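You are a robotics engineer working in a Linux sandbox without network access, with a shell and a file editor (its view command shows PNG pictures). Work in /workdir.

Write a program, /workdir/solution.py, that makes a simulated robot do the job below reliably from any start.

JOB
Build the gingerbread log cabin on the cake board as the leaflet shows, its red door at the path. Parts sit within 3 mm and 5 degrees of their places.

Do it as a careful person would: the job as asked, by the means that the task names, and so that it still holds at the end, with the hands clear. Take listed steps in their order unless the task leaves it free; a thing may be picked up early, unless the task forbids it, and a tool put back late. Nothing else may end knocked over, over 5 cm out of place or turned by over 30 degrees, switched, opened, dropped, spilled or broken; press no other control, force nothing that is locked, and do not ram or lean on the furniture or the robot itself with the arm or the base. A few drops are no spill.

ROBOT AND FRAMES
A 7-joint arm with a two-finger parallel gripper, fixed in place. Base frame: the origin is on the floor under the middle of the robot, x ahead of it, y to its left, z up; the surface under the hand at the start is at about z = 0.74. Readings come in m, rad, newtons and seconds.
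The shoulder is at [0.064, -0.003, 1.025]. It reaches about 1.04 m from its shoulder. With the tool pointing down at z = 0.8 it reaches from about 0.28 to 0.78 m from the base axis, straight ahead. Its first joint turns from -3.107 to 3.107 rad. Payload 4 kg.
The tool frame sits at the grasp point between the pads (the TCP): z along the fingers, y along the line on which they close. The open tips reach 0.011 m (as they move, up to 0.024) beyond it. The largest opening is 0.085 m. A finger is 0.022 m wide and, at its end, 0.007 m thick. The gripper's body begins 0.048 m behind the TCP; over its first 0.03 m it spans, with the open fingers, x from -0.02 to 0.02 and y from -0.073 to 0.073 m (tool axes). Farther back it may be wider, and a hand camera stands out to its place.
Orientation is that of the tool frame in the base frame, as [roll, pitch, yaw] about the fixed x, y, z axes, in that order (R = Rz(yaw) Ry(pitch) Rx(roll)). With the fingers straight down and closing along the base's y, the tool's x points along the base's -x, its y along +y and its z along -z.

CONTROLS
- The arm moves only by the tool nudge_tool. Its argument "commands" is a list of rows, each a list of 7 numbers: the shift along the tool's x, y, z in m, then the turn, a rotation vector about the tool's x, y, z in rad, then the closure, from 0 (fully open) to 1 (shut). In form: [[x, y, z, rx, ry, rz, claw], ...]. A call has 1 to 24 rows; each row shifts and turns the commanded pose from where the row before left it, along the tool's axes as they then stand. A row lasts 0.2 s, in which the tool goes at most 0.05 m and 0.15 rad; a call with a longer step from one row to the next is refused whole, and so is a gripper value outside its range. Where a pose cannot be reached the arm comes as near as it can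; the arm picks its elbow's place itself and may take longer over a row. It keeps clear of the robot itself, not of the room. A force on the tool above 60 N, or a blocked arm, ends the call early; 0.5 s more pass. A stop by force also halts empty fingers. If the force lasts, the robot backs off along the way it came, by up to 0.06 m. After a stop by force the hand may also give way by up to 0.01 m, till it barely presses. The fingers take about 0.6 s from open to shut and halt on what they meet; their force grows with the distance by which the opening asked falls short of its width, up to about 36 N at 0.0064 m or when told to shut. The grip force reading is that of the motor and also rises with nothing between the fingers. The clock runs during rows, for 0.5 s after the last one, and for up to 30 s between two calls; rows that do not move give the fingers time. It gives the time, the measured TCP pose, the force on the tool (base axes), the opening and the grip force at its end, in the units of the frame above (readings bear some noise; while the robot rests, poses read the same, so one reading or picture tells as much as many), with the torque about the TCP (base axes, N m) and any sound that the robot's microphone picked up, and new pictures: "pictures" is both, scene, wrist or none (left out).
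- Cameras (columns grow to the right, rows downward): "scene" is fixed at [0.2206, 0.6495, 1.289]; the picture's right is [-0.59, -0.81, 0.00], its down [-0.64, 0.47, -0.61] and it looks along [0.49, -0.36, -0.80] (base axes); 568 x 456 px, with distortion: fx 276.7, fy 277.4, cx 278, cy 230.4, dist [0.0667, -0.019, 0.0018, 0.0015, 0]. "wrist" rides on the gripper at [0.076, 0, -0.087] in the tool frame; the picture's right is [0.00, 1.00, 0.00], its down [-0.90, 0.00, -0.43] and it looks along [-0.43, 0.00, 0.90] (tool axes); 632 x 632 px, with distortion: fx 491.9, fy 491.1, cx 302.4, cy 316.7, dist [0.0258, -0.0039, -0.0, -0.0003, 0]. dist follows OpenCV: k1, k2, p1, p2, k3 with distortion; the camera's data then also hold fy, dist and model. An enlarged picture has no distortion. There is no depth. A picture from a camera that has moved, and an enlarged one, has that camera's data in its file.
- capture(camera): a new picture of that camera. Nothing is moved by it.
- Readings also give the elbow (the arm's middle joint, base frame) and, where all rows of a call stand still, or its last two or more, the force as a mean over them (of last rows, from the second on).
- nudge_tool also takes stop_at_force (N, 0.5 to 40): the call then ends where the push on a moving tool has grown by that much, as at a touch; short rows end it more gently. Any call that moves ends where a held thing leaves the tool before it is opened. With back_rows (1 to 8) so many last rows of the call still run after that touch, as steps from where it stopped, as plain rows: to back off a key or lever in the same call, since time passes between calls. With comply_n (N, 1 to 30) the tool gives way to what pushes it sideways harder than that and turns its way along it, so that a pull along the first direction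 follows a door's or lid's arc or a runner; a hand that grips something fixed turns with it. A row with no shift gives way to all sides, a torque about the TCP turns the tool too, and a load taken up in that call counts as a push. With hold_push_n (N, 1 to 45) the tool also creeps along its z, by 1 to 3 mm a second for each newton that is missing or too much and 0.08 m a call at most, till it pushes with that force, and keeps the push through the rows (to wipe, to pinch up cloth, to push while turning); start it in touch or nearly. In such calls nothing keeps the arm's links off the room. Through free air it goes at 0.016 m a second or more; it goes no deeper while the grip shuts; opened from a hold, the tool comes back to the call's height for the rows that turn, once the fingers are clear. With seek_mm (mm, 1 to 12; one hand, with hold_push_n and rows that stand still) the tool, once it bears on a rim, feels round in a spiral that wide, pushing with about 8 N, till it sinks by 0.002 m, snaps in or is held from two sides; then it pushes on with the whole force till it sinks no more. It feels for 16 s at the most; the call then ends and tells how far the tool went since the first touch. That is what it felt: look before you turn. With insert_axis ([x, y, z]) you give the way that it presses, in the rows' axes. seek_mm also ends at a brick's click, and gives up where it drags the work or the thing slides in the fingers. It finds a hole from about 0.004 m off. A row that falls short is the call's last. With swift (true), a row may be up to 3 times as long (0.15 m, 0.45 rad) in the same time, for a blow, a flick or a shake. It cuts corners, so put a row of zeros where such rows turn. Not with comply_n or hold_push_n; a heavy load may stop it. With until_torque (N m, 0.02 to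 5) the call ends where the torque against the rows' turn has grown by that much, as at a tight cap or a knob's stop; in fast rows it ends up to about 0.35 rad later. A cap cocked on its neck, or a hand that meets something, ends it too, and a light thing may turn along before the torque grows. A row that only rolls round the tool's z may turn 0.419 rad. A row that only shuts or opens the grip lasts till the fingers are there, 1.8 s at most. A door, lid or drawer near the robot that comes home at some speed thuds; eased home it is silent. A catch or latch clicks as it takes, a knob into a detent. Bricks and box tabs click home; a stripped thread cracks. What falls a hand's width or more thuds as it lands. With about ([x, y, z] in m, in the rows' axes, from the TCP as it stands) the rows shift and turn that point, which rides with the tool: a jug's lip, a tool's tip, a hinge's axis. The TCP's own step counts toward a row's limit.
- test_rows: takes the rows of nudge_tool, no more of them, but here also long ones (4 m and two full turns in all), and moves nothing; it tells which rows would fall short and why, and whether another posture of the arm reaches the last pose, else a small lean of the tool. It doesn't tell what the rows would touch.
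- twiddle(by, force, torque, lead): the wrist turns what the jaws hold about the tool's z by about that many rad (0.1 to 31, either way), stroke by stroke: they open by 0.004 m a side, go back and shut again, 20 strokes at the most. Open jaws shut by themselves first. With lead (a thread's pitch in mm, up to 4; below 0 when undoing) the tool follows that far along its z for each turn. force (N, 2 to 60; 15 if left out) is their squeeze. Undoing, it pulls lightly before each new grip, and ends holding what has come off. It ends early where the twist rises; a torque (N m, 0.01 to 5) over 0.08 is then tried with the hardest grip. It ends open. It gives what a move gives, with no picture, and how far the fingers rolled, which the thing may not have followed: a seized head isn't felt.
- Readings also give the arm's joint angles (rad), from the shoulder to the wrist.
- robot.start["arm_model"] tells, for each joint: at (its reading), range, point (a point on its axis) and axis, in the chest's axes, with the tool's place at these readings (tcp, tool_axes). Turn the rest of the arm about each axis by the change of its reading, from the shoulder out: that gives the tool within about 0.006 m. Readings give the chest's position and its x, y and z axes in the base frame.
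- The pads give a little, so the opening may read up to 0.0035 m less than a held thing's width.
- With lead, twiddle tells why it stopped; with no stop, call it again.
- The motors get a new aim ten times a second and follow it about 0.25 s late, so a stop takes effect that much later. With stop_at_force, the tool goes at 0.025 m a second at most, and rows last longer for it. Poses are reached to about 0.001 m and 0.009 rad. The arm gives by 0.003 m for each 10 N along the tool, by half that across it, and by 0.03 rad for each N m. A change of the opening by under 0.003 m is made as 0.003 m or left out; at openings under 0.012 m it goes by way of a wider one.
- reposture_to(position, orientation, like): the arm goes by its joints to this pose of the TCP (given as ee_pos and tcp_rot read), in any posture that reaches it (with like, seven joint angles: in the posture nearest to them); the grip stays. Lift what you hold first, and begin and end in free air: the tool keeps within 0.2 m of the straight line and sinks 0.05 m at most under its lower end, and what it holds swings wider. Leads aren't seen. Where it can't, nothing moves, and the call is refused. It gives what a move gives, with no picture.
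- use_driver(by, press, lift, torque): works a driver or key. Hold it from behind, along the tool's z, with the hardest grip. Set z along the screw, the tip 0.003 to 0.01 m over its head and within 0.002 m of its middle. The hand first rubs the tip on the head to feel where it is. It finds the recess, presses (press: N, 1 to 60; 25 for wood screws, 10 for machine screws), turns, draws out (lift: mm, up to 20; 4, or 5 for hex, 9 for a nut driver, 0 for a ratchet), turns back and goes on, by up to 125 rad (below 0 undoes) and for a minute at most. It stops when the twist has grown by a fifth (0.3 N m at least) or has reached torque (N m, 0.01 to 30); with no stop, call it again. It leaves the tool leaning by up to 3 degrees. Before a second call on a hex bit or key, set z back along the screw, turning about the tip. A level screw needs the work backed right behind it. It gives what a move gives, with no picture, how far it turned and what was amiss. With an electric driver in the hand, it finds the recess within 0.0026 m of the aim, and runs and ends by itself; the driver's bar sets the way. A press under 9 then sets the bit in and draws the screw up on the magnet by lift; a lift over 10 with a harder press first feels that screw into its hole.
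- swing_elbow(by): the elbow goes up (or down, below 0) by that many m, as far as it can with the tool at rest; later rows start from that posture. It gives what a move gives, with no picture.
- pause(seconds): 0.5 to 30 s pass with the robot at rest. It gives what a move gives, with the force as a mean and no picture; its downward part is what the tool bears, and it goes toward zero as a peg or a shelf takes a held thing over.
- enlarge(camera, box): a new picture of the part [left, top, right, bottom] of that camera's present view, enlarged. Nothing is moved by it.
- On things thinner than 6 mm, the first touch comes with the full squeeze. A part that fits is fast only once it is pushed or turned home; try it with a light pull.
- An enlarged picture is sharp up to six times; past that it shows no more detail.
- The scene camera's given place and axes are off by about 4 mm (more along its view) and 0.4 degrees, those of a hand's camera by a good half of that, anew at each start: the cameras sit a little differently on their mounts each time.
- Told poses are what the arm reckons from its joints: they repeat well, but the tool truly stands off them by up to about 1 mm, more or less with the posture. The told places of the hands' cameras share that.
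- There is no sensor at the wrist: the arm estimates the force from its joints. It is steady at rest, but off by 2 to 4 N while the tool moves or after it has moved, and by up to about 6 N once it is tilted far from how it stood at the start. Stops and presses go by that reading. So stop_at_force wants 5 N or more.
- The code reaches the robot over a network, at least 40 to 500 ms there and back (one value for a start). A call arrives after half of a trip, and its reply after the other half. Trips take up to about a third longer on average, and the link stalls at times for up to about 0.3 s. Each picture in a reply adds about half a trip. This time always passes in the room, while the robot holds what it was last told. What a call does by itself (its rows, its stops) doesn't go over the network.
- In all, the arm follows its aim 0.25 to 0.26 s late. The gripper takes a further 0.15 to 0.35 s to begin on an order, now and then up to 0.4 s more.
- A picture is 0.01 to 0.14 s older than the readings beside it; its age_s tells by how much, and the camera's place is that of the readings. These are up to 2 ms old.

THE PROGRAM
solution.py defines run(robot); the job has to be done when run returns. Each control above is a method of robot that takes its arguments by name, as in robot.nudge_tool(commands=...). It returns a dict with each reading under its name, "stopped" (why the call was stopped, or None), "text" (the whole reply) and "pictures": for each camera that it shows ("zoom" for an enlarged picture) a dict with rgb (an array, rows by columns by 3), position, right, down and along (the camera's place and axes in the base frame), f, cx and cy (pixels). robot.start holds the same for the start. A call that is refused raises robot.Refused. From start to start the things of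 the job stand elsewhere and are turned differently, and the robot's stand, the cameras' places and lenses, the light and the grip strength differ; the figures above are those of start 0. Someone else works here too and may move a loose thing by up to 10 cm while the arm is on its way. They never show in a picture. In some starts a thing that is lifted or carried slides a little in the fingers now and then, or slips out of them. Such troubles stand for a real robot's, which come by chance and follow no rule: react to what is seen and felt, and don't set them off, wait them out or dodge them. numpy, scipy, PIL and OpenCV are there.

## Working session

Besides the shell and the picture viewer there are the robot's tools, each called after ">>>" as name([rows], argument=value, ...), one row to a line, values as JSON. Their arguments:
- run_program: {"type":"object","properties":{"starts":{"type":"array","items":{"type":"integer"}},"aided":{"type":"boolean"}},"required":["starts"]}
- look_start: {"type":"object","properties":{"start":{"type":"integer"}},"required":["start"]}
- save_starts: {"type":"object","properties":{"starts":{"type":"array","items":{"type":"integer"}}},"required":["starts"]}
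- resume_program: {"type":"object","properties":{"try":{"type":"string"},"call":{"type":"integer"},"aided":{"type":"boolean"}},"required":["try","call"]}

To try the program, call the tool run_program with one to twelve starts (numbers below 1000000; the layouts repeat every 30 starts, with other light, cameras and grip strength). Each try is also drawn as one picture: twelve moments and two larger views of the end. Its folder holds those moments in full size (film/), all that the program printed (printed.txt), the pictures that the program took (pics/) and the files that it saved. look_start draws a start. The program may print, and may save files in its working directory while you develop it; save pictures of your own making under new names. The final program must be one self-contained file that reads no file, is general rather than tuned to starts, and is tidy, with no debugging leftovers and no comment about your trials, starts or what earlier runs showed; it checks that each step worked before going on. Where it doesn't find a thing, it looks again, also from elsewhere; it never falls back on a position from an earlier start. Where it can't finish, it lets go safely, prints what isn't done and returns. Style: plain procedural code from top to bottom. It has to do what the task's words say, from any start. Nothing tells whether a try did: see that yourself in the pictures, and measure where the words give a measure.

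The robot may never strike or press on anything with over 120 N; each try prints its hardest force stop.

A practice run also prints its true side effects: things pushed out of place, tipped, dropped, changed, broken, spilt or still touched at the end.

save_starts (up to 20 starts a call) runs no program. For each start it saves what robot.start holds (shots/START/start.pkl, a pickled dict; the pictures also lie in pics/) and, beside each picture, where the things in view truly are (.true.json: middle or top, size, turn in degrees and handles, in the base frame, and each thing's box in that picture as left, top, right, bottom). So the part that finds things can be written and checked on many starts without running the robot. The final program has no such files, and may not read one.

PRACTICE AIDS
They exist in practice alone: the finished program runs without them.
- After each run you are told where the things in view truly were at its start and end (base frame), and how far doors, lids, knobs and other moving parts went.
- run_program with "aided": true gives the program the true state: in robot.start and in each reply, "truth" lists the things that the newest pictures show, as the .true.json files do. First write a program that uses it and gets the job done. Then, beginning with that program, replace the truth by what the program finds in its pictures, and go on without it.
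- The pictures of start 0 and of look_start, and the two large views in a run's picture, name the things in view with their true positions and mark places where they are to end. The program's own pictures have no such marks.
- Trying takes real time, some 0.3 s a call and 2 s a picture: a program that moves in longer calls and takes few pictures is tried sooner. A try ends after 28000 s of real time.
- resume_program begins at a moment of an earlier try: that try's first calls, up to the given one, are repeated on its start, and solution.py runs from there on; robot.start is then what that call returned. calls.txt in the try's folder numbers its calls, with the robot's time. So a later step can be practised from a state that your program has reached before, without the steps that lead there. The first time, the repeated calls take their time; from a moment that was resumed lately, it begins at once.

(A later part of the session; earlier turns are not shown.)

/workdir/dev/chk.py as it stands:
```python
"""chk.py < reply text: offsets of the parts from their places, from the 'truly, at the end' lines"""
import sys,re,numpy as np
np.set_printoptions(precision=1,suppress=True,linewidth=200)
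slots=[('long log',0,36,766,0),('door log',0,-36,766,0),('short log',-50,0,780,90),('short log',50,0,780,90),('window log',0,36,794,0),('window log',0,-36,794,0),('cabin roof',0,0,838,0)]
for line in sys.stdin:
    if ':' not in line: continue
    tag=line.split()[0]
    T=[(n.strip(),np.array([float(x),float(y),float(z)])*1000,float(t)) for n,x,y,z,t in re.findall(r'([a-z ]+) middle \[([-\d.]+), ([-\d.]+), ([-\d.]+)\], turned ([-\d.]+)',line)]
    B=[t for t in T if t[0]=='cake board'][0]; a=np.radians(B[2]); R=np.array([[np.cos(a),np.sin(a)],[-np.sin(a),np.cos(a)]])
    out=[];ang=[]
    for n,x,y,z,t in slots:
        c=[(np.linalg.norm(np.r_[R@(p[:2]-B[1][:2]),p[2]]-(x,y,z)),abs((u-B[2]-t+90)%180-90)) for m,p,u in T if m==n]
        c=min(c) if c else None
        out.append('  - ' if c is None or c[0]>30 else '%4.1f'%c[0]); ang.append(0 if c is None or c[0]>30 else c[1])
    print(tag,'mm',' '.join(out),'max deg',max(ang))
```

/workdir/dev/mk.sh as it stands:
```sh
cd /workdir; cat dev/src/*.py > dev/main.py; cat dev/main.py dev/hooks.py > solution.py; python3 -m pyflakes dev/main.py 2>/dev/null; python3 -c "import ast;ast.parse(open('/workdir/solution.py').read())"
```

```bash
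cd /workdir && python3 dev/chk.py <<'E'
20 : cake board middle [0.538, 0.277, 0.764], turned -46.0 degrees; door log middle [0.512, 0.252, 0.766], turned 134.0 degrees; long log middle [0.565, 0.302, 0.766], turned 134.0 degrees; short log middle [0.503, 0.313, 0.78], turned -136.0 degrees; window log middle [0.563, 0.302, 0.794], turned -46.0 degrees; window log middle [0.512, 0.252, 0.794], turned -46.0 degrees; cabin roof middle [0.538, 0.277, 0.838], turned -46.0 degrees
21 : cake board middle [0.621, 0.27, 0.764], turned -43.0 degrees; door log middle [0.596, 0.244, 0.766], turned 137.0 degrees; long log middle [0.645, 0.296, 0.766], turned -43.0 degrees; short log middle [0.583, 0.304, 0.78], turned -133.0 degrees; window log middle [0.644, 0.296, 0.794], turned -43.0 degrees; window log middle [0.596, 0.244, 0.794], turned 137.0 degrees; cabin roof middle [0.62, 0.27, 0.838], turned -43.0 degrees
22 : cake board middle [0.672, 0.235, 0.764], turned -45.0 degrees; door log middle [0.647, 0.21, 0.766], turned 135.0 degrees; long log middle [0.697, 0.261, 0.766], turned -45.0 degrees; short log middle [0.636, 0.271, 0.78], turned 45.0 degrees; window log middle [0.696, 0.261, 0.794], turned 135.0 degrees; window log middle [0.647, 0.211, 0.794], turned 135.0 degrees; cabin roof middle [0.672, 0.235, 0.838], turned 135.0 degrees
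23 : cake board middle [0.629, 0.346, 0.764], turned -45.0 degrees; door log middle [0.603, 0.321, 0.766], turned 135.0 degrees; long log middle [0.654, 0.372, 0.766], turned 135.0 degrees; short log middle [0.594, 0.382, 0.78], turned -135.0 degrees; window log middle [0.654, 0.372, 0.794], turned 135.0 degrees; window log middle [0.604, 0.322, 0.794], turned 135.0 degrees; cabin roof middle [0.629, 0.347, 0.838], turned -45.0 degrees
24 : cake board middle [0.519, 0.401, 0.764], turned -36.0 degrees; short log middle [0.478, 0.429, 0.78], turned 55.0 degrees; window log middle [0.54, 0.429, 0.794], turned -35.0 degrees; window log middle [0.499, 0.371, 0.794], turned 145.0 degrees; cabin roof middle [0.52, 0.4, 0.838], turned 145.0 degrees
25 : cake board middle [0.58, 0.247, 0.764], turned -55.0 degrees; door log middle [0.551, 0.226, 0.766], turned 125.0 degrees; long log middle [0.61, 0.267, 0.766], turned -55.0 degrees; short log middle [0.551, 0.287, 0.78], turned 35.0 degrees; window log middle [0.609, 0.266, 0.794], turned 125.0 degrees; short log middle [0.608, 0.205, 0.78], turned 35.0 degrees; window log middle [0.551, 0.226, 0.794], turned 125.0 degrees; cabin roof middle [0.58, 0.246, 0.838], turned -55.0 degrees
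26 : cake board middle [0.569, 0.244, 0.764], turned -53.0 degrees; door log middle [0.54, 0.222, 0.766], turned 127.0 degrees; long log middle [0.597, 0.266, 0.766], turned -53.0 degrees; short log middle [0.538, 0.284, 0.78], turned 37.0 degrees; window log middle [0.54, 0.222, 0.794], turned 127.0 degrees; short log middle [0.598, 0.204, 0.78], turned -143.0 degrees; window log middle [0.597, 0.265, 0.794], turned 127.0 degrees; cabin roof middle [0.569, 0.243, 0.838], turned -53.0 degrees
27 : cake board middle [0.57, 0.313, 0.764], turned 136.0 degrees; door log middle [0.595, 0.339, 0.766], turned -44.0 degrees; long log middle [0.545, 0.287, 0.766], turned -44.0 degrees; short log middle [0.606, 0.278, 0.78], turned 46.0 degrees; window log middle [0.595, 0.338, 0.794], turned 136.0 degrees; short log middle [0.534, 0.347, 0.78], turned -134.0 degrees; window log middle [0.545, 0.287, 0.794], turned 136.0 degrees; cabin roof middle [0.57, 0.312, 0.838], turned -44.0 degrees
28 : cake board middle [0.618, 0.296, 0.764], turned -47.0 degrees; short log middle [0.584, 0.332, 0.78], turned -136.0 degrees; window log middle [0.593, 0.271, 0.794], turned -46.0 degrees; window log middle [0.644, 0.32, 0.794], turned 134.0 degrees; cabin roof middle [0.619, 0.295, 0.838], turned -46.0 degrees
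29 : cake board middle [0.509, 0.284, 0.764], turned -42.0 degrees; door log middle [0.485, 0.257, 0.766], turned 138.0 degrees; long log middle [0.533, 0.311, 0.766], turned 138.0 degrees; short log middle [0.472, 0.317, 0.78], turned 48.0 degrees; window log middle [0.533, 0.311, 0.794], turned -42.0 degrees; window log middle [0.486, 0.257, 0.794], turned -42.0 degrees; cabin roof middle [0.509, 0.284, 0.838], turned -42.0 degrees
E
python3 - <<'E'
import cv2,glob,numpy as np
ims=[]
for s in range(20,30):
    fs=sorted(glob.glob(f'/workdir/runs/033_start{s}/pics/*wrist.png'))
    print(s,len(fs),fs[-1][-14:])
E
tail -60 runs/033_start25/calls.txt | cut -c1-150
```

```text
20 mm  1.1  0.1  0.3   -   0.9  0.1  0.0 max deg 0.0
21 mm  0.6  0.6  1.4   -   1.6  0.6  1.0 max deg 0.0
22 mm  0.7  0.6  0.9   -   1.6  1.5  0.0 max deg 0.0
23 mm  0.7  0.7  0.7   -   0.7  1.5  1.0 max deg 0.0
24 mm   -    -   1.5   -   1.1  1.5  1.4 max deg 1.0
25 mm  0.8  0.6  1.0  1.2  1.7  0.6  1.0 max deg 0.0
26 mm  0.8  0.4  0.9  1.1  1.0  0.4  1.0 max deg 0.0
27 mm  0.1  0.1  0.3  0.7  0.1  0.9  1.0 max deg 0.0
28 mm   -    -   0.6   -   0.6  1.4  1.4 max deg 1.0
29 mm  0.3  0.3  0.5   -   0.3  1.1  0.0 max deg 0.0
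20 42 /139_wrist.png
21 39 /137_wrist.png
22 41 /144_wrist.png
23 40 /146_wrist.png
24 41 /138_wrist.png
25 49 /170_wrist.png
26 40 /152_wrist.png
27 40 /131_wrist.png
28 38 /130_wrist.png
29 41 /141_wrist.png
77 220.9 s nudge_tool
78 223.8 s nudge_tool
79 226.0 s swing_elbow
80 230.2 s nudge_tool
81 232.4 s nudge_tool
82 235.3 s nudge_tool
83 237.2 s nudge_tool
84 239.1 s nudge_tool
85 240.8 s swing_elbow
86 246.3 s nudge_tool
87 248.1 s nudge_tool
88 250.3 s nudge_tool
89 253.5 s nudge_tool
90 255.3 s nudge_tool
91 256.8 s nudge_tool
92 259.7 s nudge_tool
93 261.3 s swing_elbow
94 266.9 s nudge_tool
95 268.7 s nudge_tool
96 270.9 s nudge_tool
97 273.9 s nudge_tool
98 275.9 s nudge_tool
99 277.9 s nudge_tool
100 283.7 s nudge_tool
101 285.8 s nudge_tool
102 288.1 s nudge_tool
103 291.3 s nudge_tool
104 293.0 s nudge_tool
105 294.6 s nudge_tool
106 297.9 s nudge_tool
107 302.1 s nudge_tool
108 303.9 s swing_elbow
109 307.8 s nudge_tool
110 310.4 s reposture_to
111 311.8 s nudge_tool
112 315.6 s reposture_to
113 317.0 s nudge_tool
114 320.6 s reposture_to
115 322.0 s nudge_tool
116 325.4 s reposture_to
117 326.8 s nudge_tool
118 332.4 s nudge_tool
119 336.3 s nudge_tool
120 340.2 s nudge_tool
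121 343.3 s swing_elbow
122 348.8 s nudge_tool
123 349.9 s nudge_tool
124 352.4 s nudge_tool
125 355.4 s nudge_tool
126 357.3 s nudge_tool
127 359.2 s nudge_tool
128 365.1 s nudge_tool
129 368.2 s nudge_tool
130 371.3 s nudge_tool
131 373.5 s nudge_tool
132 375.0 s nudge_tool
133 377.9 s nudge_tool
134 381.8 s nudge_tool
135 383.5 s swing_elbow
136 386.6 s nudge_tool
```

View /workdir/runs/033_start25/film.png

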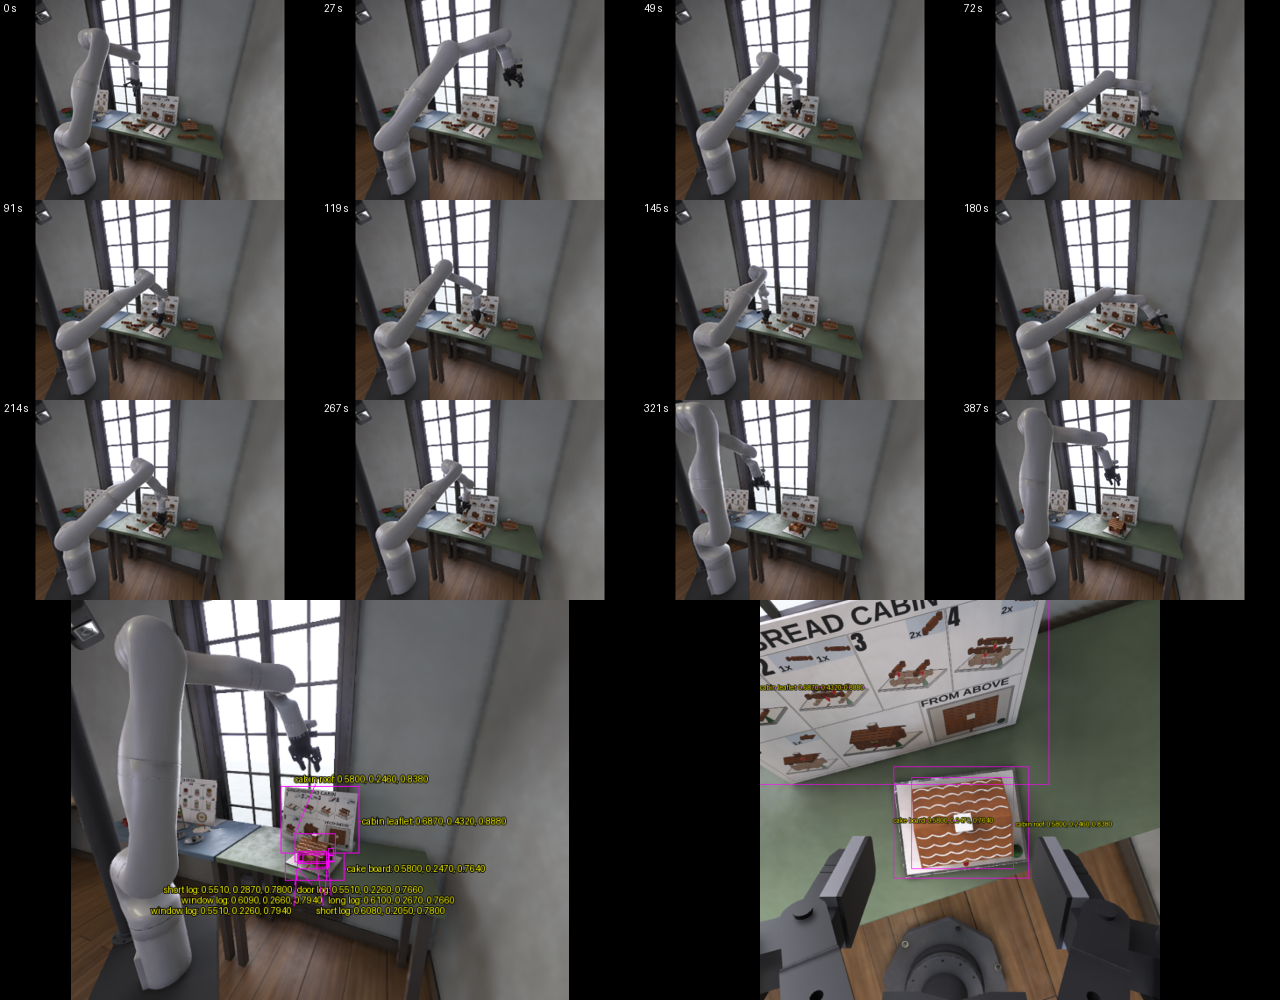

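View /workdir/runs/033_start24/film.png

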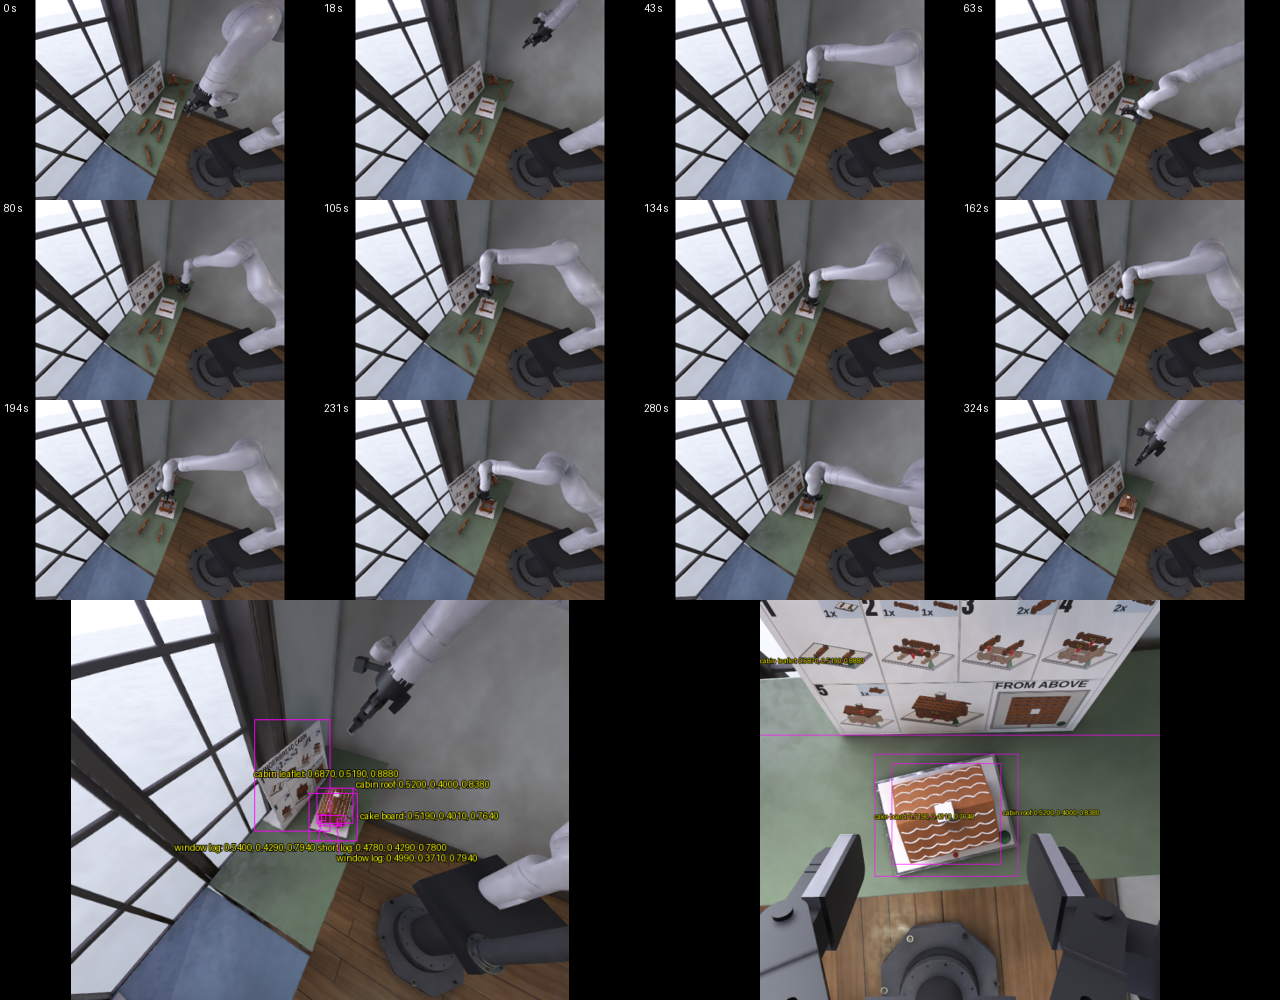

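View /workdir/runs/033_start28/film.png

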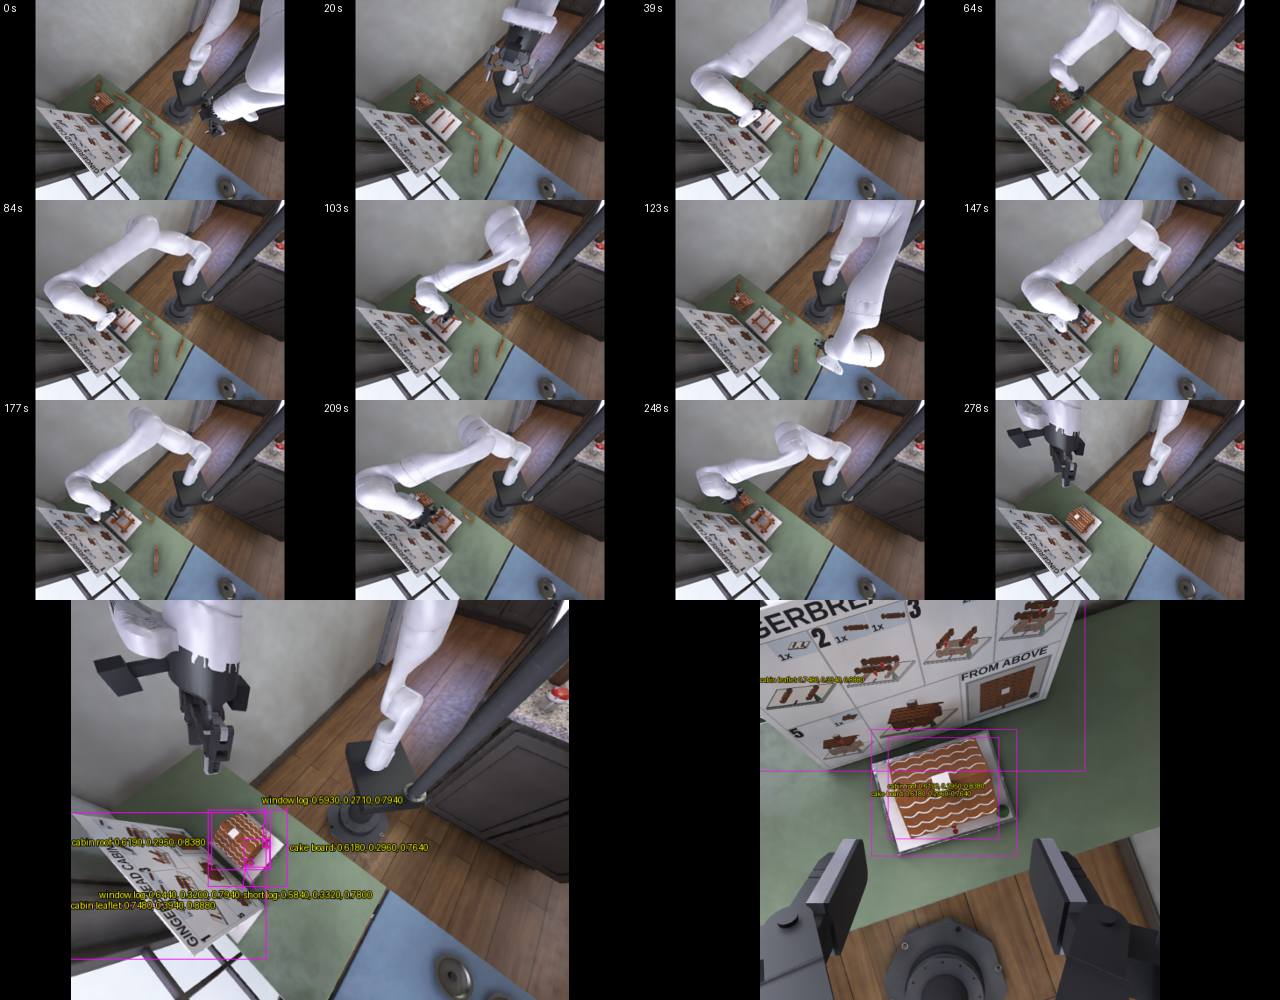

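```bash
cd /workdir && python3 - <<'E'
import cv2,glob,numpy as np
rows=[]
for s in (24,28):
    fs=sorted(glob.glob(f'/workdir/runs/033_start{s}/pics/*wrist.png'))
    print(s,len(fs))
    ims=[]
    for f in fs[14:34:1][:20]:
        im=cv2.resize(cv2.imread(f),(316,316),interpolation=cv2.INTER_AREA); cv2.putText(im,f'{s}:{f[-13:-10]}',(5,20),0,.6,(255,255,0),2); ims.append(im)
    cv2.imwrite(f'/workdir/dev/m{s}.png',np.vstack([np.hstack(ims[i:i+5]) for i in range(0,20,5)]))
fs=sorted(glob.glob('/workdir/runs/033_start25/pics/*wrist.png'))
print([f[-13:-10] for f in fs])
E
cat dev/par.sh; sed -n 1,60p dev/ih.py; cat dev/hooks.py | head -120
```

```text
24 41
28 38
['000', '006', '008', '011', '014', '015', '017', '018', '022', '025', '028', '031', '034', '038', '045', '047', '050', '055', '062', '065', '067', '071', '078', '079', '082', '094', '097', '100', '106', '109', '111', '117', '123', '127', '129', '134', '139', '143', '145', '147', '150', '152', '153', '154', '155', '159', '161', '165', '170']
# par.sh FN runs... : collect states at FN
fn=$1; shift; printf '%s\n' "$@" | OMP_NUM_THREADS=1 OPENBLAS_NUM_THREADS=1 xargs -P2 -n1 python3 /workdir/dev/ih.py $fn >/dev/null
"""collects (job, view) at each measure_grip call of the given runs, by replaying their own code"""
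import sys; sys.path.insert(0,'/workdir/dev')
from replay import *
import copy
def slim(x):
    if isinstance(x,list): return [slim(y) for y in x]
    if isinstance(x,dict) and 'rgb' in x: return {'VIEW':x['state'],'camera':x['camera']}
    return x
def fat(x,job):
    if isinstance(x,list): return [fat(y,job) for y in x]
    if isinstance(x,dict) and 'VIEW' in x:
        st=x['VIEW']; j=types.SimpleNamespace(**st); j.reading={'grip_width':st['width'],'pictures':{'wrist':{**st['pic'],'rgb':cv2.imread(st['pic']['file'])[...,::-1].copy()}}}
        v=M.read_view(j); v['camera']=x['camera']; v['k']=st['pic']['k']; return v
    return x
def state(run,fn,k):
    d=pickle.load(open(f'/workdir/runs/{run}/{fn}.pkl','rb'))[k]; job=types.SimpleNamespace(**d); return job,fat(d['args'],job)
def collect(run,fns):
    out={fn:[] for fn in fns}; G={'_REPLAY':1,'_LOGNAME':'/dev/null','__name__':'x'}
    exec(compile(open(f'{run}/solution.py').read(),'solution','exec'),G)
    rv=G['read_view']
    def read_view(job):
        v=rv(job); v['k']=job.reading['pictures']['wrist']['k']; v['state']=dict(tool=job.tool,mount=job.mount,calibrated=job.calibrated,table=job.table,width=job.reading['grip_width'],pic={k:x for k,x in job.reading['pictures']['wrist'].items() if k!='rgb'}); return v
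    def g(fn,f,job,*a,**kw):
        d={k:v for k,v in vars(job).items() if k!='robot'}; d['reading']={k:v for k,v in job.reading.items() if k!='pictures'}; pic=job.reading['pictures'].get('wrist',{}); d['file']=pic.get('file'); d['pic']={k:v for k,v in pic.items() if k!='rgb'}
        d['name']=f"{run[5:]}/p{pic.get('k')}"; d['truth']=job.reading.get('truth'); d['args']=[slim(x) for x in a]; out[fn].append(copy.deepcopy(d)); return f(job,*a,**kw)
    import functools
    for fn in fns: G[fn]=functools.partial(g,fn,G[fn])
    G['read_view']=read_view
    try: G['run'](Fake(run))
    except (End,RuntimeError): pass
    return out
def restore(d):
    job=types.SimpleNamespace(**copy.deepcopy(d)); job.reading['pictures']={'wrist':{**d['pic'],'rgb':cv2.imread(d['file'])[...,::-1].copy()}}
    return job,M.read_view(job)
if __name__=='__main__':
    for run in sys.argv[2:]:
        for fn,o in collect(run,sys.argv[1].split(',')).items(): pickle.dump(o,open(f'{run}/{fn}.pkl','wb'))


# ======== development hooks
import pickle as _pk, time as _tm, functools as _ft, traceback as _tb
_LOG = open(globals().get("_LOGNAME", "log.txt"), "w", buffering=1)
_ST = {"n": 0, "pics": 0, "t0": _tm.time(), "job": None}
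np.set_printoptions(precision=1, suppress=True, linewidth=200)
def _log(*a): print(f"[{_ST['n']:3d}/p{_ST['pics']:2d} {_tm.time()-_ST['t0']:4.0f}s]", *a, file=_LOG)
def _d(T): return f"{T[:3,3]*1000}mm {turn_of(T)/DEG}deg"
class _Rec:
    def __init__(s, robot):
        s.r, s.start, s.Refused = robot, robot.start, robot.Refused
        s.f = open("rec.pkl", "wb") if not globals().get("_REPLAY") else None
        s.save("start", {}, robot.start)
    def save(s, name, kw, res):
        if s.f:
            r = dict(res); r["pictures"] = {k: {a: b for a, b in p.items() if a != "rgb"} for k, p in res.get("pictures", {}).items()}
            _pk.dump((name, kw, r), s.f); s.f.flush()
    def __getattr__(s, name):
        def call(**kw):
            res = getattr(s.r, name)(**kw); _ST["n"] += 1; s.save(name, kw, res)
            if "wrist" in res.get("pictures", {}): _ST["pics"] += 1
            if res.get("truth") and _ST["job"] is not None and _ST["job"].held is not None: _ST["truth"] = res["truth"]
            if res.get("stopped"): _log("STOPPED", res["stopped"].split(";")[0].replace("the force on the tool changed by as much as was asked", "force"), res.get("contact_force"), res.get("grip_width"), res.get("ee_pos"))
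            if "sound" in res.get("text", "") or "hear" in res.get("text", ""): _log("SOUND", [l for l in res["text"].splitlines() if "sound" in l or "hear" in l])
            j = res.get("joint angles")
            if j and (abs(j[2]) > 0.9 or abs(j[4]) > 2.1): _log("joints", j)
            return res
        return call
def _wrap(name, before=None, after=None):
    f = globals().get(name)
    if f is None: return
    @_ft.wraps(f)
    def g(*a, **k):
        m = before(*a, **k) if before else None
        try: r = f(*a, **k)
        except RuntimeError as e:
            if not getattr(e, "_seen", 0): e._seen = 1; _log("RAISED in", name, ":", e)
            raise
        if after: after(m, r, *a, **k)
        return r
    globals()[name] = g
_AG = []
_wrap("agreement", after=lambda m, r, *a, **k: _AG.append(f"{r[0]}/{r[1]}"))
def _ag(n=1):
    s = " ".join(_AG[-n:]); _AG.clear(); return s
def _setjob(job, *a, **k): _ST["job"] = job
_wrap("survey", _setjob, lambda m, r, job, *a: _log("survey built", job.built, "; ".join(f"{p['kind']} {p['pose'][:2,3]*1000} {yaw_of(p['pose'])/DEG:.0f}" + ("" if p['pose'][2,2] > .99 else f" z{p['pose'][2,3]*1000:.0f} up{p['pose'][2,:3]}") for p in job.parts)))
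_wrap("study_cabin", after=lambda m, r, job: _log("study", len(r), "views board", _d(job.board), "mount", _d(inv(CAMERA) @ job.mount), _ag()))
def _way(m, w, job):
    h = w["held"]
    _log("== next", job.built, w["part"]["kind"], "final" if w["final"] else "MOVE", f"cost {w['cost']:.1f} pitch {np.degrees(np.arccos(np.clip(-h[2,2],-1,1)))*np.sign(h[2,0]+1e-9):.0f} skew {turn_of(w['closing']@inv(h))/DEG} open {w['opening']*1000:.0f}")
_wrap("next_move", after=_way)
_wrap("changes", after=lambda m, r, *a: _log(f"  changes {r*1e6:.0f} mm2", _ag()))
_wrap("pick", lambda job, w: w["part"]["pose"].copy(), lambda m, r, job, w: _log("  picked: moved", (job.held["from"]-m)[:3,3]*1000, "off plan", _d(job.held["grip"] @ inv(inv(w["held"]))), "width", job.held["width"], job.reading["grip_width"], "force", job.reading["finger_force"], job.reading["contact_force"], _ag()))
def _true(job):
    t = _ST.pop("truth", None)
    if not t: return ""
    t = t["things"] if isinstance(t, dict) else t
    P = job.tool @ job.held["grip"]; c = moved(P, (0, 0, 0.0445 * (job.held["kind"] == "roof")))
    th = min(t, key=lambda x: norm(np.array(x["centre"]) - c))
    return f"TRUE {P[:3,:3].T @ (np.array(th['centre']) - c) * 1000} tilt {th['tilt']}"
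_wrap("measure_grip", lambda job, v: job.held["taken"].copy(), lambda m, r, job, v: _log("  in hand", _d(inv(m) @ job.held["grip"]), _ag(3), _true(job)))
_wrap("sight_cabin", lambda job, v: job.board.copy(), lambda m, r, job, v: _log("  cabin", _d(inv(m) @ r), _ag()))
_wrap("fit_part", after=lambda m, r, *a: _ST.update(fit=r[0]))
_wrap("check_seated", lambda job, v: job.board @ PLAN[job.built][1], lambda m, r, job, v: _log("  seated" if r else "  UNSEATED", _d(inv(m) @ _ST["fit"]["pose"]), _ag(), len(v)))
_wrap("find_stray", lambda job, *a: len(job.parts), lambda m, r, job, v, k: _log("STRAY", k, _d(job.parts[-1]["pose"]) if len(job.parts) > m else "none", _ag(8)))
_wrap("raise_elbow", lambda job: list(job.reading["joint angles"]), lambda m, r, job: m != list(job.reading["joint angles"]) and _log("elbow", m[:3], job.reading["joint angles"][:3], (job.tool - job.aim)[:3,3]*1000))
_wrap("lower", after=lambda m, r, job, tool, *a: _log(f"  lowered to {r*1000:.1f}", "off", (job.tool - tool)[:2,3]*1000, "force", job.reading["contact_force"], job.reading["joint angles"]))
for _n in ("move", "travel", "seat", "set_down", "sweep_table", "build_on"): _wrap(_n)
_run = run
def run(robot):
    try: _run(_Rec(robot))
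    except Exception:
        _log(_tb.format_exc()); raise
    _log("end")
```

View /workdir/dev/m24.png

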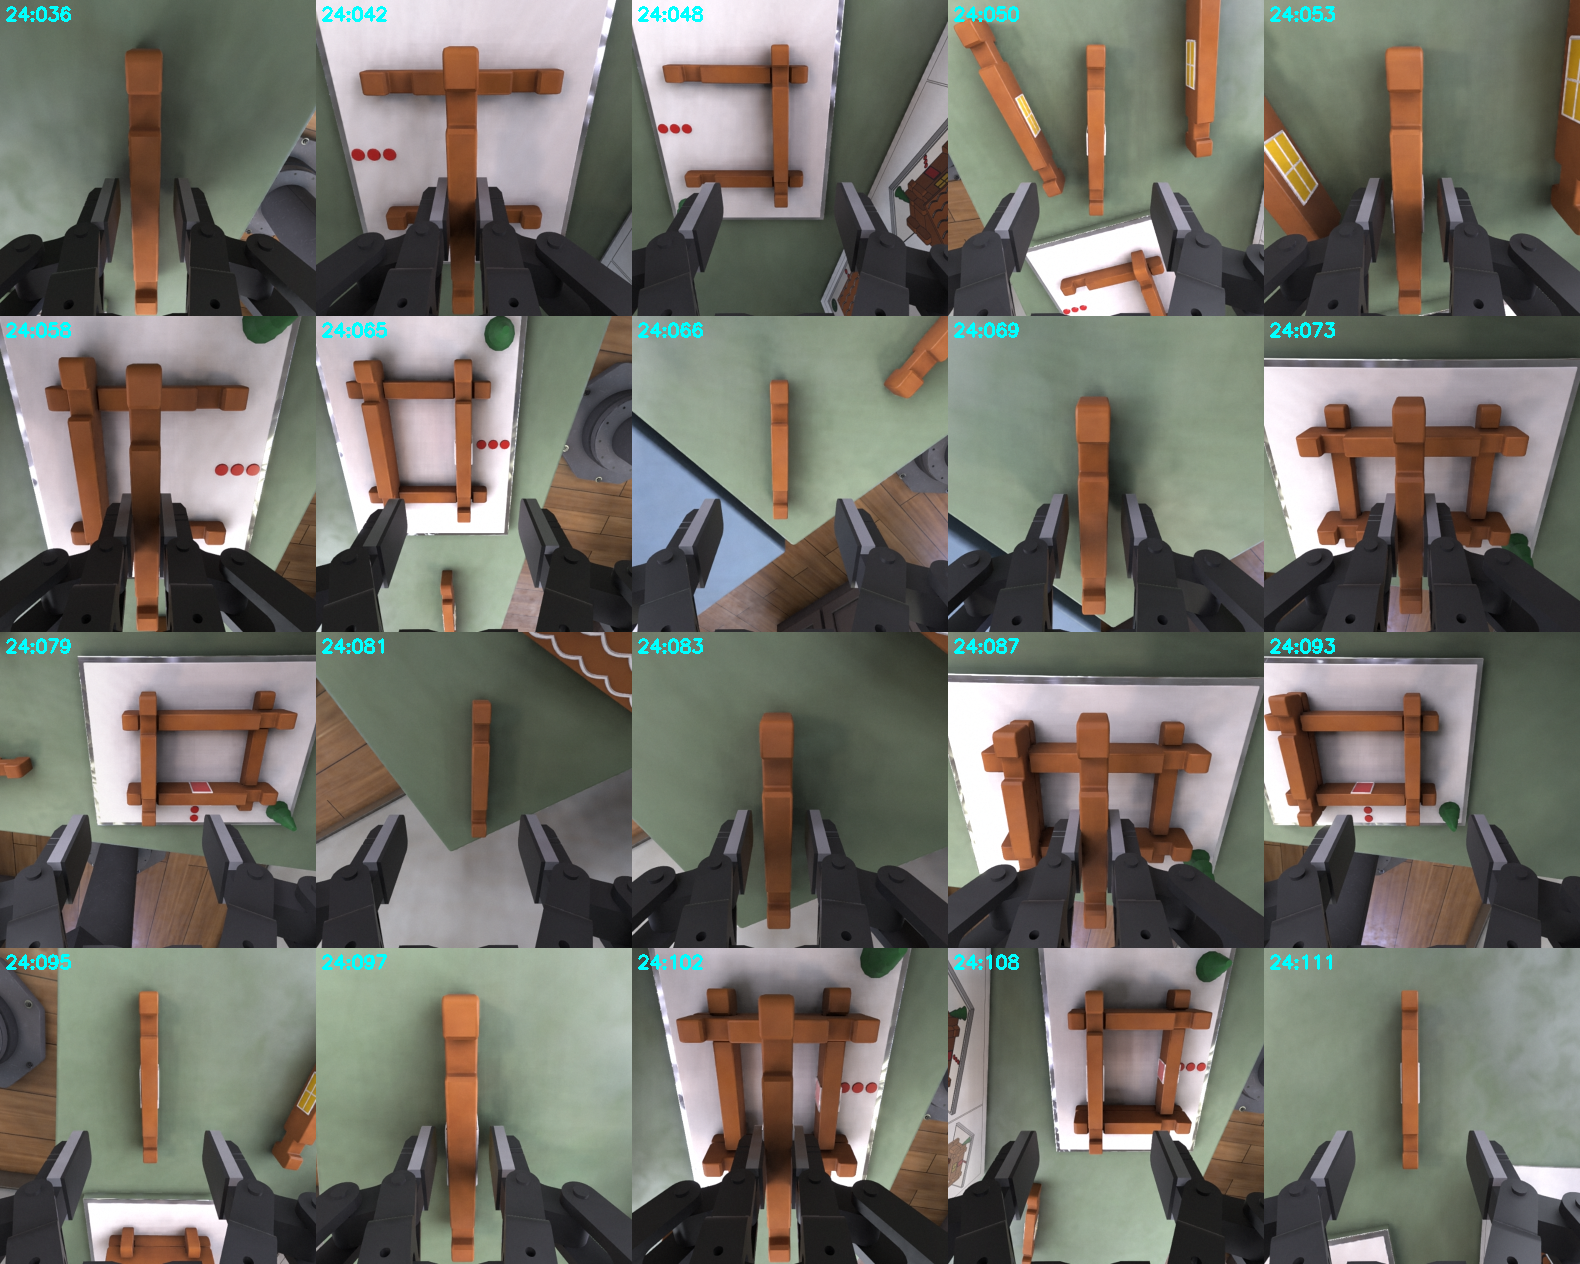

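View /workdir/dev/m28.png

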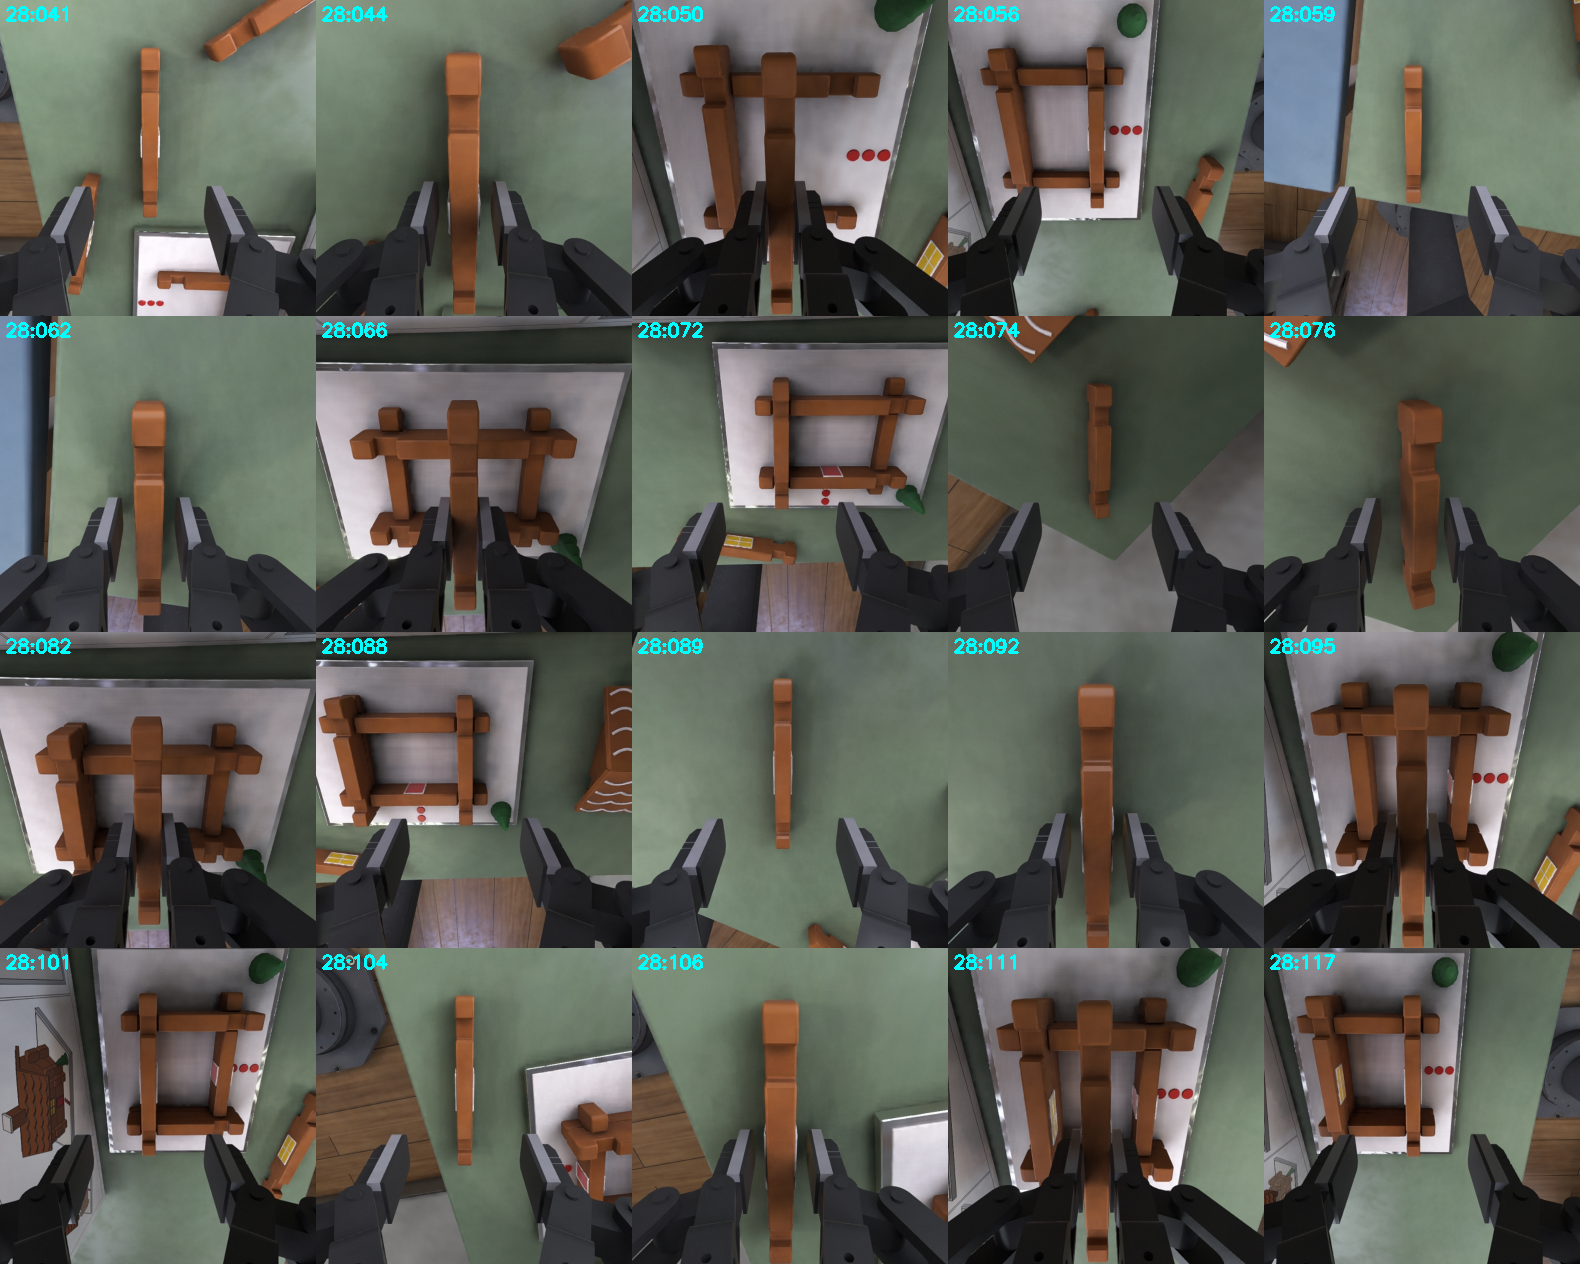

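```bash
cd /workdir && cp solution.py dev/good_033.py && sh dev/mk.sh
```

```text
(no output)
```

>>> run_program(starts=[25,55,85], aided=true)

```text
start 25: the program ran to its end; ended at 446 s after 154 calls; force stops 0; side effects: none; picture: runs/034_start25/film.png
truly, at the start (base frame, m): cake board middle [0.58, 0.247, 0.764], turned -55.0 degrees; door log middle [0.435, 0.399, 0.754], turned -30.0 degrees; long log middle [0.755, 0.051, 0.754], turned 150.0 degrees; short log middle [0.341, 0.51, 0.754], turned 145.0 degrees; window log middle [0.371, 0.374, 0.754], turned -53.0 degrees; short log middle [0.901, -0.014, 0.754], turned -44.0 degrees; window log middle [0.494, 0.465, 0.754], turned -59.0 degrees; cabin roof middle [0.886, 0.168, 0.784], turned -20.0 degrees; cabin leaflet middle [0.687, 0.432, 0.888], turned -48.0 degrees
truly, at the end (base frame, m): cake board middle [0.58, 0.247, 0.764], turned -55.0 degrees; door log middle [0.551, 0.226, 0.766], turned 125.0 degrees; long log middle [0.61, 0.267, 0.766], turned -55.0 degrees; short log middle [0.552, 0.287, 0.78], turned 35.0 degrees; window log middle [0.609, 0.266, 0.794], turned 125.0 degrees; short log middle [0.609, 0.205, 0.78], turned 35.0 degrees; window log middle [0.551, 0.226, 0.794], turned 125.0 degrees; cabin roof middle [0.58, 0.246, 0.838], turned 125.0 degrees; cabin leaflet middle [0.687, 0.432, 0.888], turned -48.0 degrees
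Looking again: the roof part is out of reach.
Looking again: the roof part is not between the fingers.
The cabin is built.

start 55: the program ran to its end; ended at 349 s after 126 calls; force stops 0; side effects: none; picture: runs/034_start55/film.png
truly, at the start (base frame, m): cake board middle [0.58, 0.247, 0.764], turned -55.0 degrees; door log middle [0.434, 0.399, 0.754], turned -30.0 degrees; long log middle [0.755, 0.051, 0.754], turned 150.0 degrees; short log middle [0.341, 0.51, 0.754], turned 145.0 degrees; window log middle [0.371, 0.374, 0.754], turned -53.0 degrees; short log middle [0.901, -0.013, 0.754], turned -44.0 degrees; window log middle [0.494, 0.465, 0.754], turned -59.0 degrees; cabin roof middle [0.886, 0.169, 0.784], turned -20.0 degrees; cabin leaflet middle [0.687, 0.432, 0.888], turned -48.0 degrees
truly, at the end (base frame, m): cake board middle [0.58, 0.247, 0.764], turned -55.0 degrees; door log middle [0.55, 0.226, 0.766], turned 125.0 degrees; short log middle [0.551, 0.287, 0.78], turned 35.0 degrees; window log middle [0.609, 0.267, 0.794], turned 125.0 degrees; short log middle [0.608, 0.205, 0.78], turned 35.0 degrees; window log middle [0.551, 0.226, 0.794], turned 125.0 degrees; cabin roof middle [0.58, 0.246, 0.838], turned -55.0 degrees; cabin leaflet middle [0.687, 0.432, 0.888], turned -48.0 degrees
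The cabin is built.

start 85: the program ran to its end; ended at 536 s after 179 calls; force stops 0; side effects: none; picture: runs/034_start85/film.png
truly, at the start (base frame, m): cake board middle [0.58, 0.247, 0.764], turned -55.0 degrees; door log middle [0.434, 0.399, 0.754], turned -30.0 degrees; long log middle [0.755, 0.051, 0.754], turned 150.0 degrees; short log middle [0.341, 0.51, 0.754], turned 145.0 degrees; window log middle [0.371, 0.374, 0.754], turned -53.0 degrees; short log middle [0.901, -0.013, 0.754], turned -44.0 degrees; window log middle [0.494, 0.465, 0.754], turned -59.0 degrees; cabin roof middle [0.886, 0.169, 0.784], turned -20.0 degrees; inner lid middle [0.056, 0.728, 0.747], turned -45.0 degrees
truly, at the end (base frame, m): cake board middle [0.58, 0.247, 0.764], turned -55.0 degrees; door log middle [0.551, 0.226, 0.766], turned 125.0 degrees; long log middle [0.61, 0.267, 0.766], turned -55.0 degrees; short log middle [0.552, 0.287, 0.78], turned 35.0 degrees; window log middle [0.61, 0.267, 0.794], turned 125.0 degrees; short log middle [0.609, 0.205, 0.78], turned 35.0 degrees; window log middle [0.55, 0.226, 0.794], turned 125.0 degrees; cabin roof middle [0.886, 0.169, 0.784], turned -20.0 degrees; cabin leaflet middle [0.687, 0.432, 0.888], turned -48.0 degrees
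Looking again: the short part has left the fingers.
Looking again: the roof part is out of reach.
Looking again: the roof part is out of reach.
Looking again: the roof part is out of reach.
Looking again: the roof part is out of reach.
Looking again: the roof part is out of reach.
Not done; still to be built on: roof
```

```bash
cd /workdir && cp dev/good_033.py solution.py && for s in 25 55 85; do echo "--- $s"; grep -a 'survey\|next 6\|RAISED' runs/034_start$s/log.txt | cut -c1-260; done; cat dev/replay.py; sh dev/par.sh next_move runs/034_start25 runs/034_start55 runs/034_start85; ls runs/034_start85
```

```text
--- 25
[ 20/p11   38s] survey built 0 roof [887.3 168.8] 159; plain [755.4  51.2] 150; window [493.9 464.9] 121; door [434.2 398.2] 150; window [370.6 373.8] 127; short [340.4 509.5] 145; short [902.  -13.9] 136
[109/p37  167s] RAISED in next_move : the roof part is out of reach
[123/p45  187s] survey built 6 roof [887.2 166.8] 159
[123/p45  187s] == next 6 roof final cost 15.6 pitch 30 skew [0. 0. 0.] open 39
[127/p47  192s] RAISED in pick : the roof part is not between the fingers
[136/p53  207s] survey built 6 roof [804.7 122.3] 160
[136/p53  207s] == next 6 roof final cost 0.0 pitch 25 skew [-0.  0. -0.] open 39
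--- 55
[ 20/p11   38s] survey built 0 roof [886.4 169.3] 160; plain [755.   51.3] 150; door [433.7 398.5] 150; window [493.3 465.3] 121; window [370.2 374.1] 127; short [901.5 -13.5] 136; short [339.8 509.7] 145
[111/p37  166s] == next 6 roof final cost 14.6 pitch 30 skew [0. 0. 0.] open 39
--- 85
[ 19/p10   35s] survey built 0 roof [886.  168.8] 159; door [434.7 397.8] 150; plain [754.5  50.7] 151; window [371.  373.1] 127; window [494.2 464.6] 121; short [900.9 -14. ] 136; short [340.7 508.8] 145
[ 68/p27  104s] RAISED in lower : the short part has left the fingers
[ 84/p37  131s] survey built 3 roof [884.5 164.9] 159; window [494.3 464.6] 121; window [371.4 373.1] 127; short [766.2   0.6] 134
[126/p50  193s] RAISED in next_move : the roof part is out of reach
[140/p58  211s] survey built 6 roof [884.7 165.2] 160
[140/p58  212s] RAISED in next_move : the roof part is out of reach
[149/p64  227s] survey built 6 roof [884.4 164.8] 159
[149/p64  227s] RAISED in next_move : the roof part is out of reach
[163/p72  246s] survey built 6 roof [884.8 165.5] 159
[163/p72  247s] RAISED in next_move : the roof part is out of reach
[177/p80  265s] survey built 6 roof [885.6 167.8] 159
[177/p80  265s] RAISED in next_move : the roof part is out of reach
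"""python3 dev/replay.py RUN [pictures to show]: replays the run with the present code, drawing each agreement check"""
import sys,os; sys.path.insert(0,'/workdir/dev')
from off import *
import pickle
def records(run):
    out=[]; f=open(f'{run}/rec.pkl','rb')
    while True:
        try: out.append(pickle.load(f))
        except EOFError: break
    files=sorted(glob.glob(f'{run}/pics/*_wrist.png')); k=0
    for name,kw,r in out:
        if 'wrist' in r['pictures']: r['pictures']['wrist']['file']=files[k]; r['pictures']['wrist']['k']=k; k+=1
    return out
def with_rgb(r):
    r=dict(r); r['pictures']={k:dict(p) for k,p in r['pictures'].items()}
    if 'wrist' in r['pictures']: r['pictures']['wrist']['rgb']=cv2.imread(r['pictures']['wrist']['file'])[...,::-1].copy()
    return r
class End(BaseException): pass
class Fake:
    Refused=ValueError
    def __init__(s,run,stop=10**9): s.rec=records(run); s.start=with_rgb(s.rec[0][2]); s.i=0; s.stop=stop
    def __getattr__(s,name):
        def call(**kw):
            s.i+=1
            if s.i>=len(s.rec) or s.i>s.stop: raise End()
            if s.rec[s.i][0]!=name or kw.get('pictures')!=s.rec[s.i][1].get('pictures'): print('DIVERGED at',s.i); raise End()
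            return with_rgb(s.rec[s.i][2])
        return call
def replay(run,show=(),stop=10**9,src=None):
    G={'_REPLAY':1,'_LOGNAME':'/workdir/dev/replay.log','__name__':'x'}
    exec(compile(open(src).read() if src else open('/workdir/dev/main.py').read()+open('/workdir/dev/hooks.py').read(),'solution','exec'),G)
    ims={}; views={}; rv=G['read_view']; ag=G['agreement']; G['CHECKS']=[]
    def read_view(job):
        v=rv(job); v['k']=job.reading['pictures']['wrist']['k']; views[v['k']]=v; return v
    def agreement(vs,solids,others,*a):
        r=ag(vs,solids,others,*a); G['CHECKS'].append((sys._getframe(1).f_code.co_name,[v['k'] for v in vs],solids,list(others),r))
        for v in vs:
            if v['k'] in show and r[0]>0.3*r[1] : ims[v['k']]=draw(v,solids,others,ims.get(v['k']))
        return r
    G['read_view'],G['agreement']=read_view,agreement
    try: G['run'](Fake(run,stop))
    except End: pass
    except RuntimeError as e: print('raised',e)
    G['VIEWS']=views
    if show: sheet([ims.get(k,views[k]['rgb'][...,::-1].astype(np.uint8)) for k in show if k in views],min(len(show),3 if len(show)>4 else 2),632 if len(show)<=4 else 520,'/workdir/dev/a.png')
    return G
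if __name__=='__main__':
    run=sys.argv[1]; show=[int(a) for a in sys.argv[2:] if a!='own']
    rec=records(run); stop=max([i for i,r in enumerate(rec) if r[2]['pictures'].get('wrist',{}).get('k') in show] or [10**9])
    replay(run,show,stop,f'{run}/solution.py' if 'own' in sys.argv else None)
calls.txt
film
film.png
log.txt
next_move.pkl
pics
printed.txt
rec.pkl
solution.py
```

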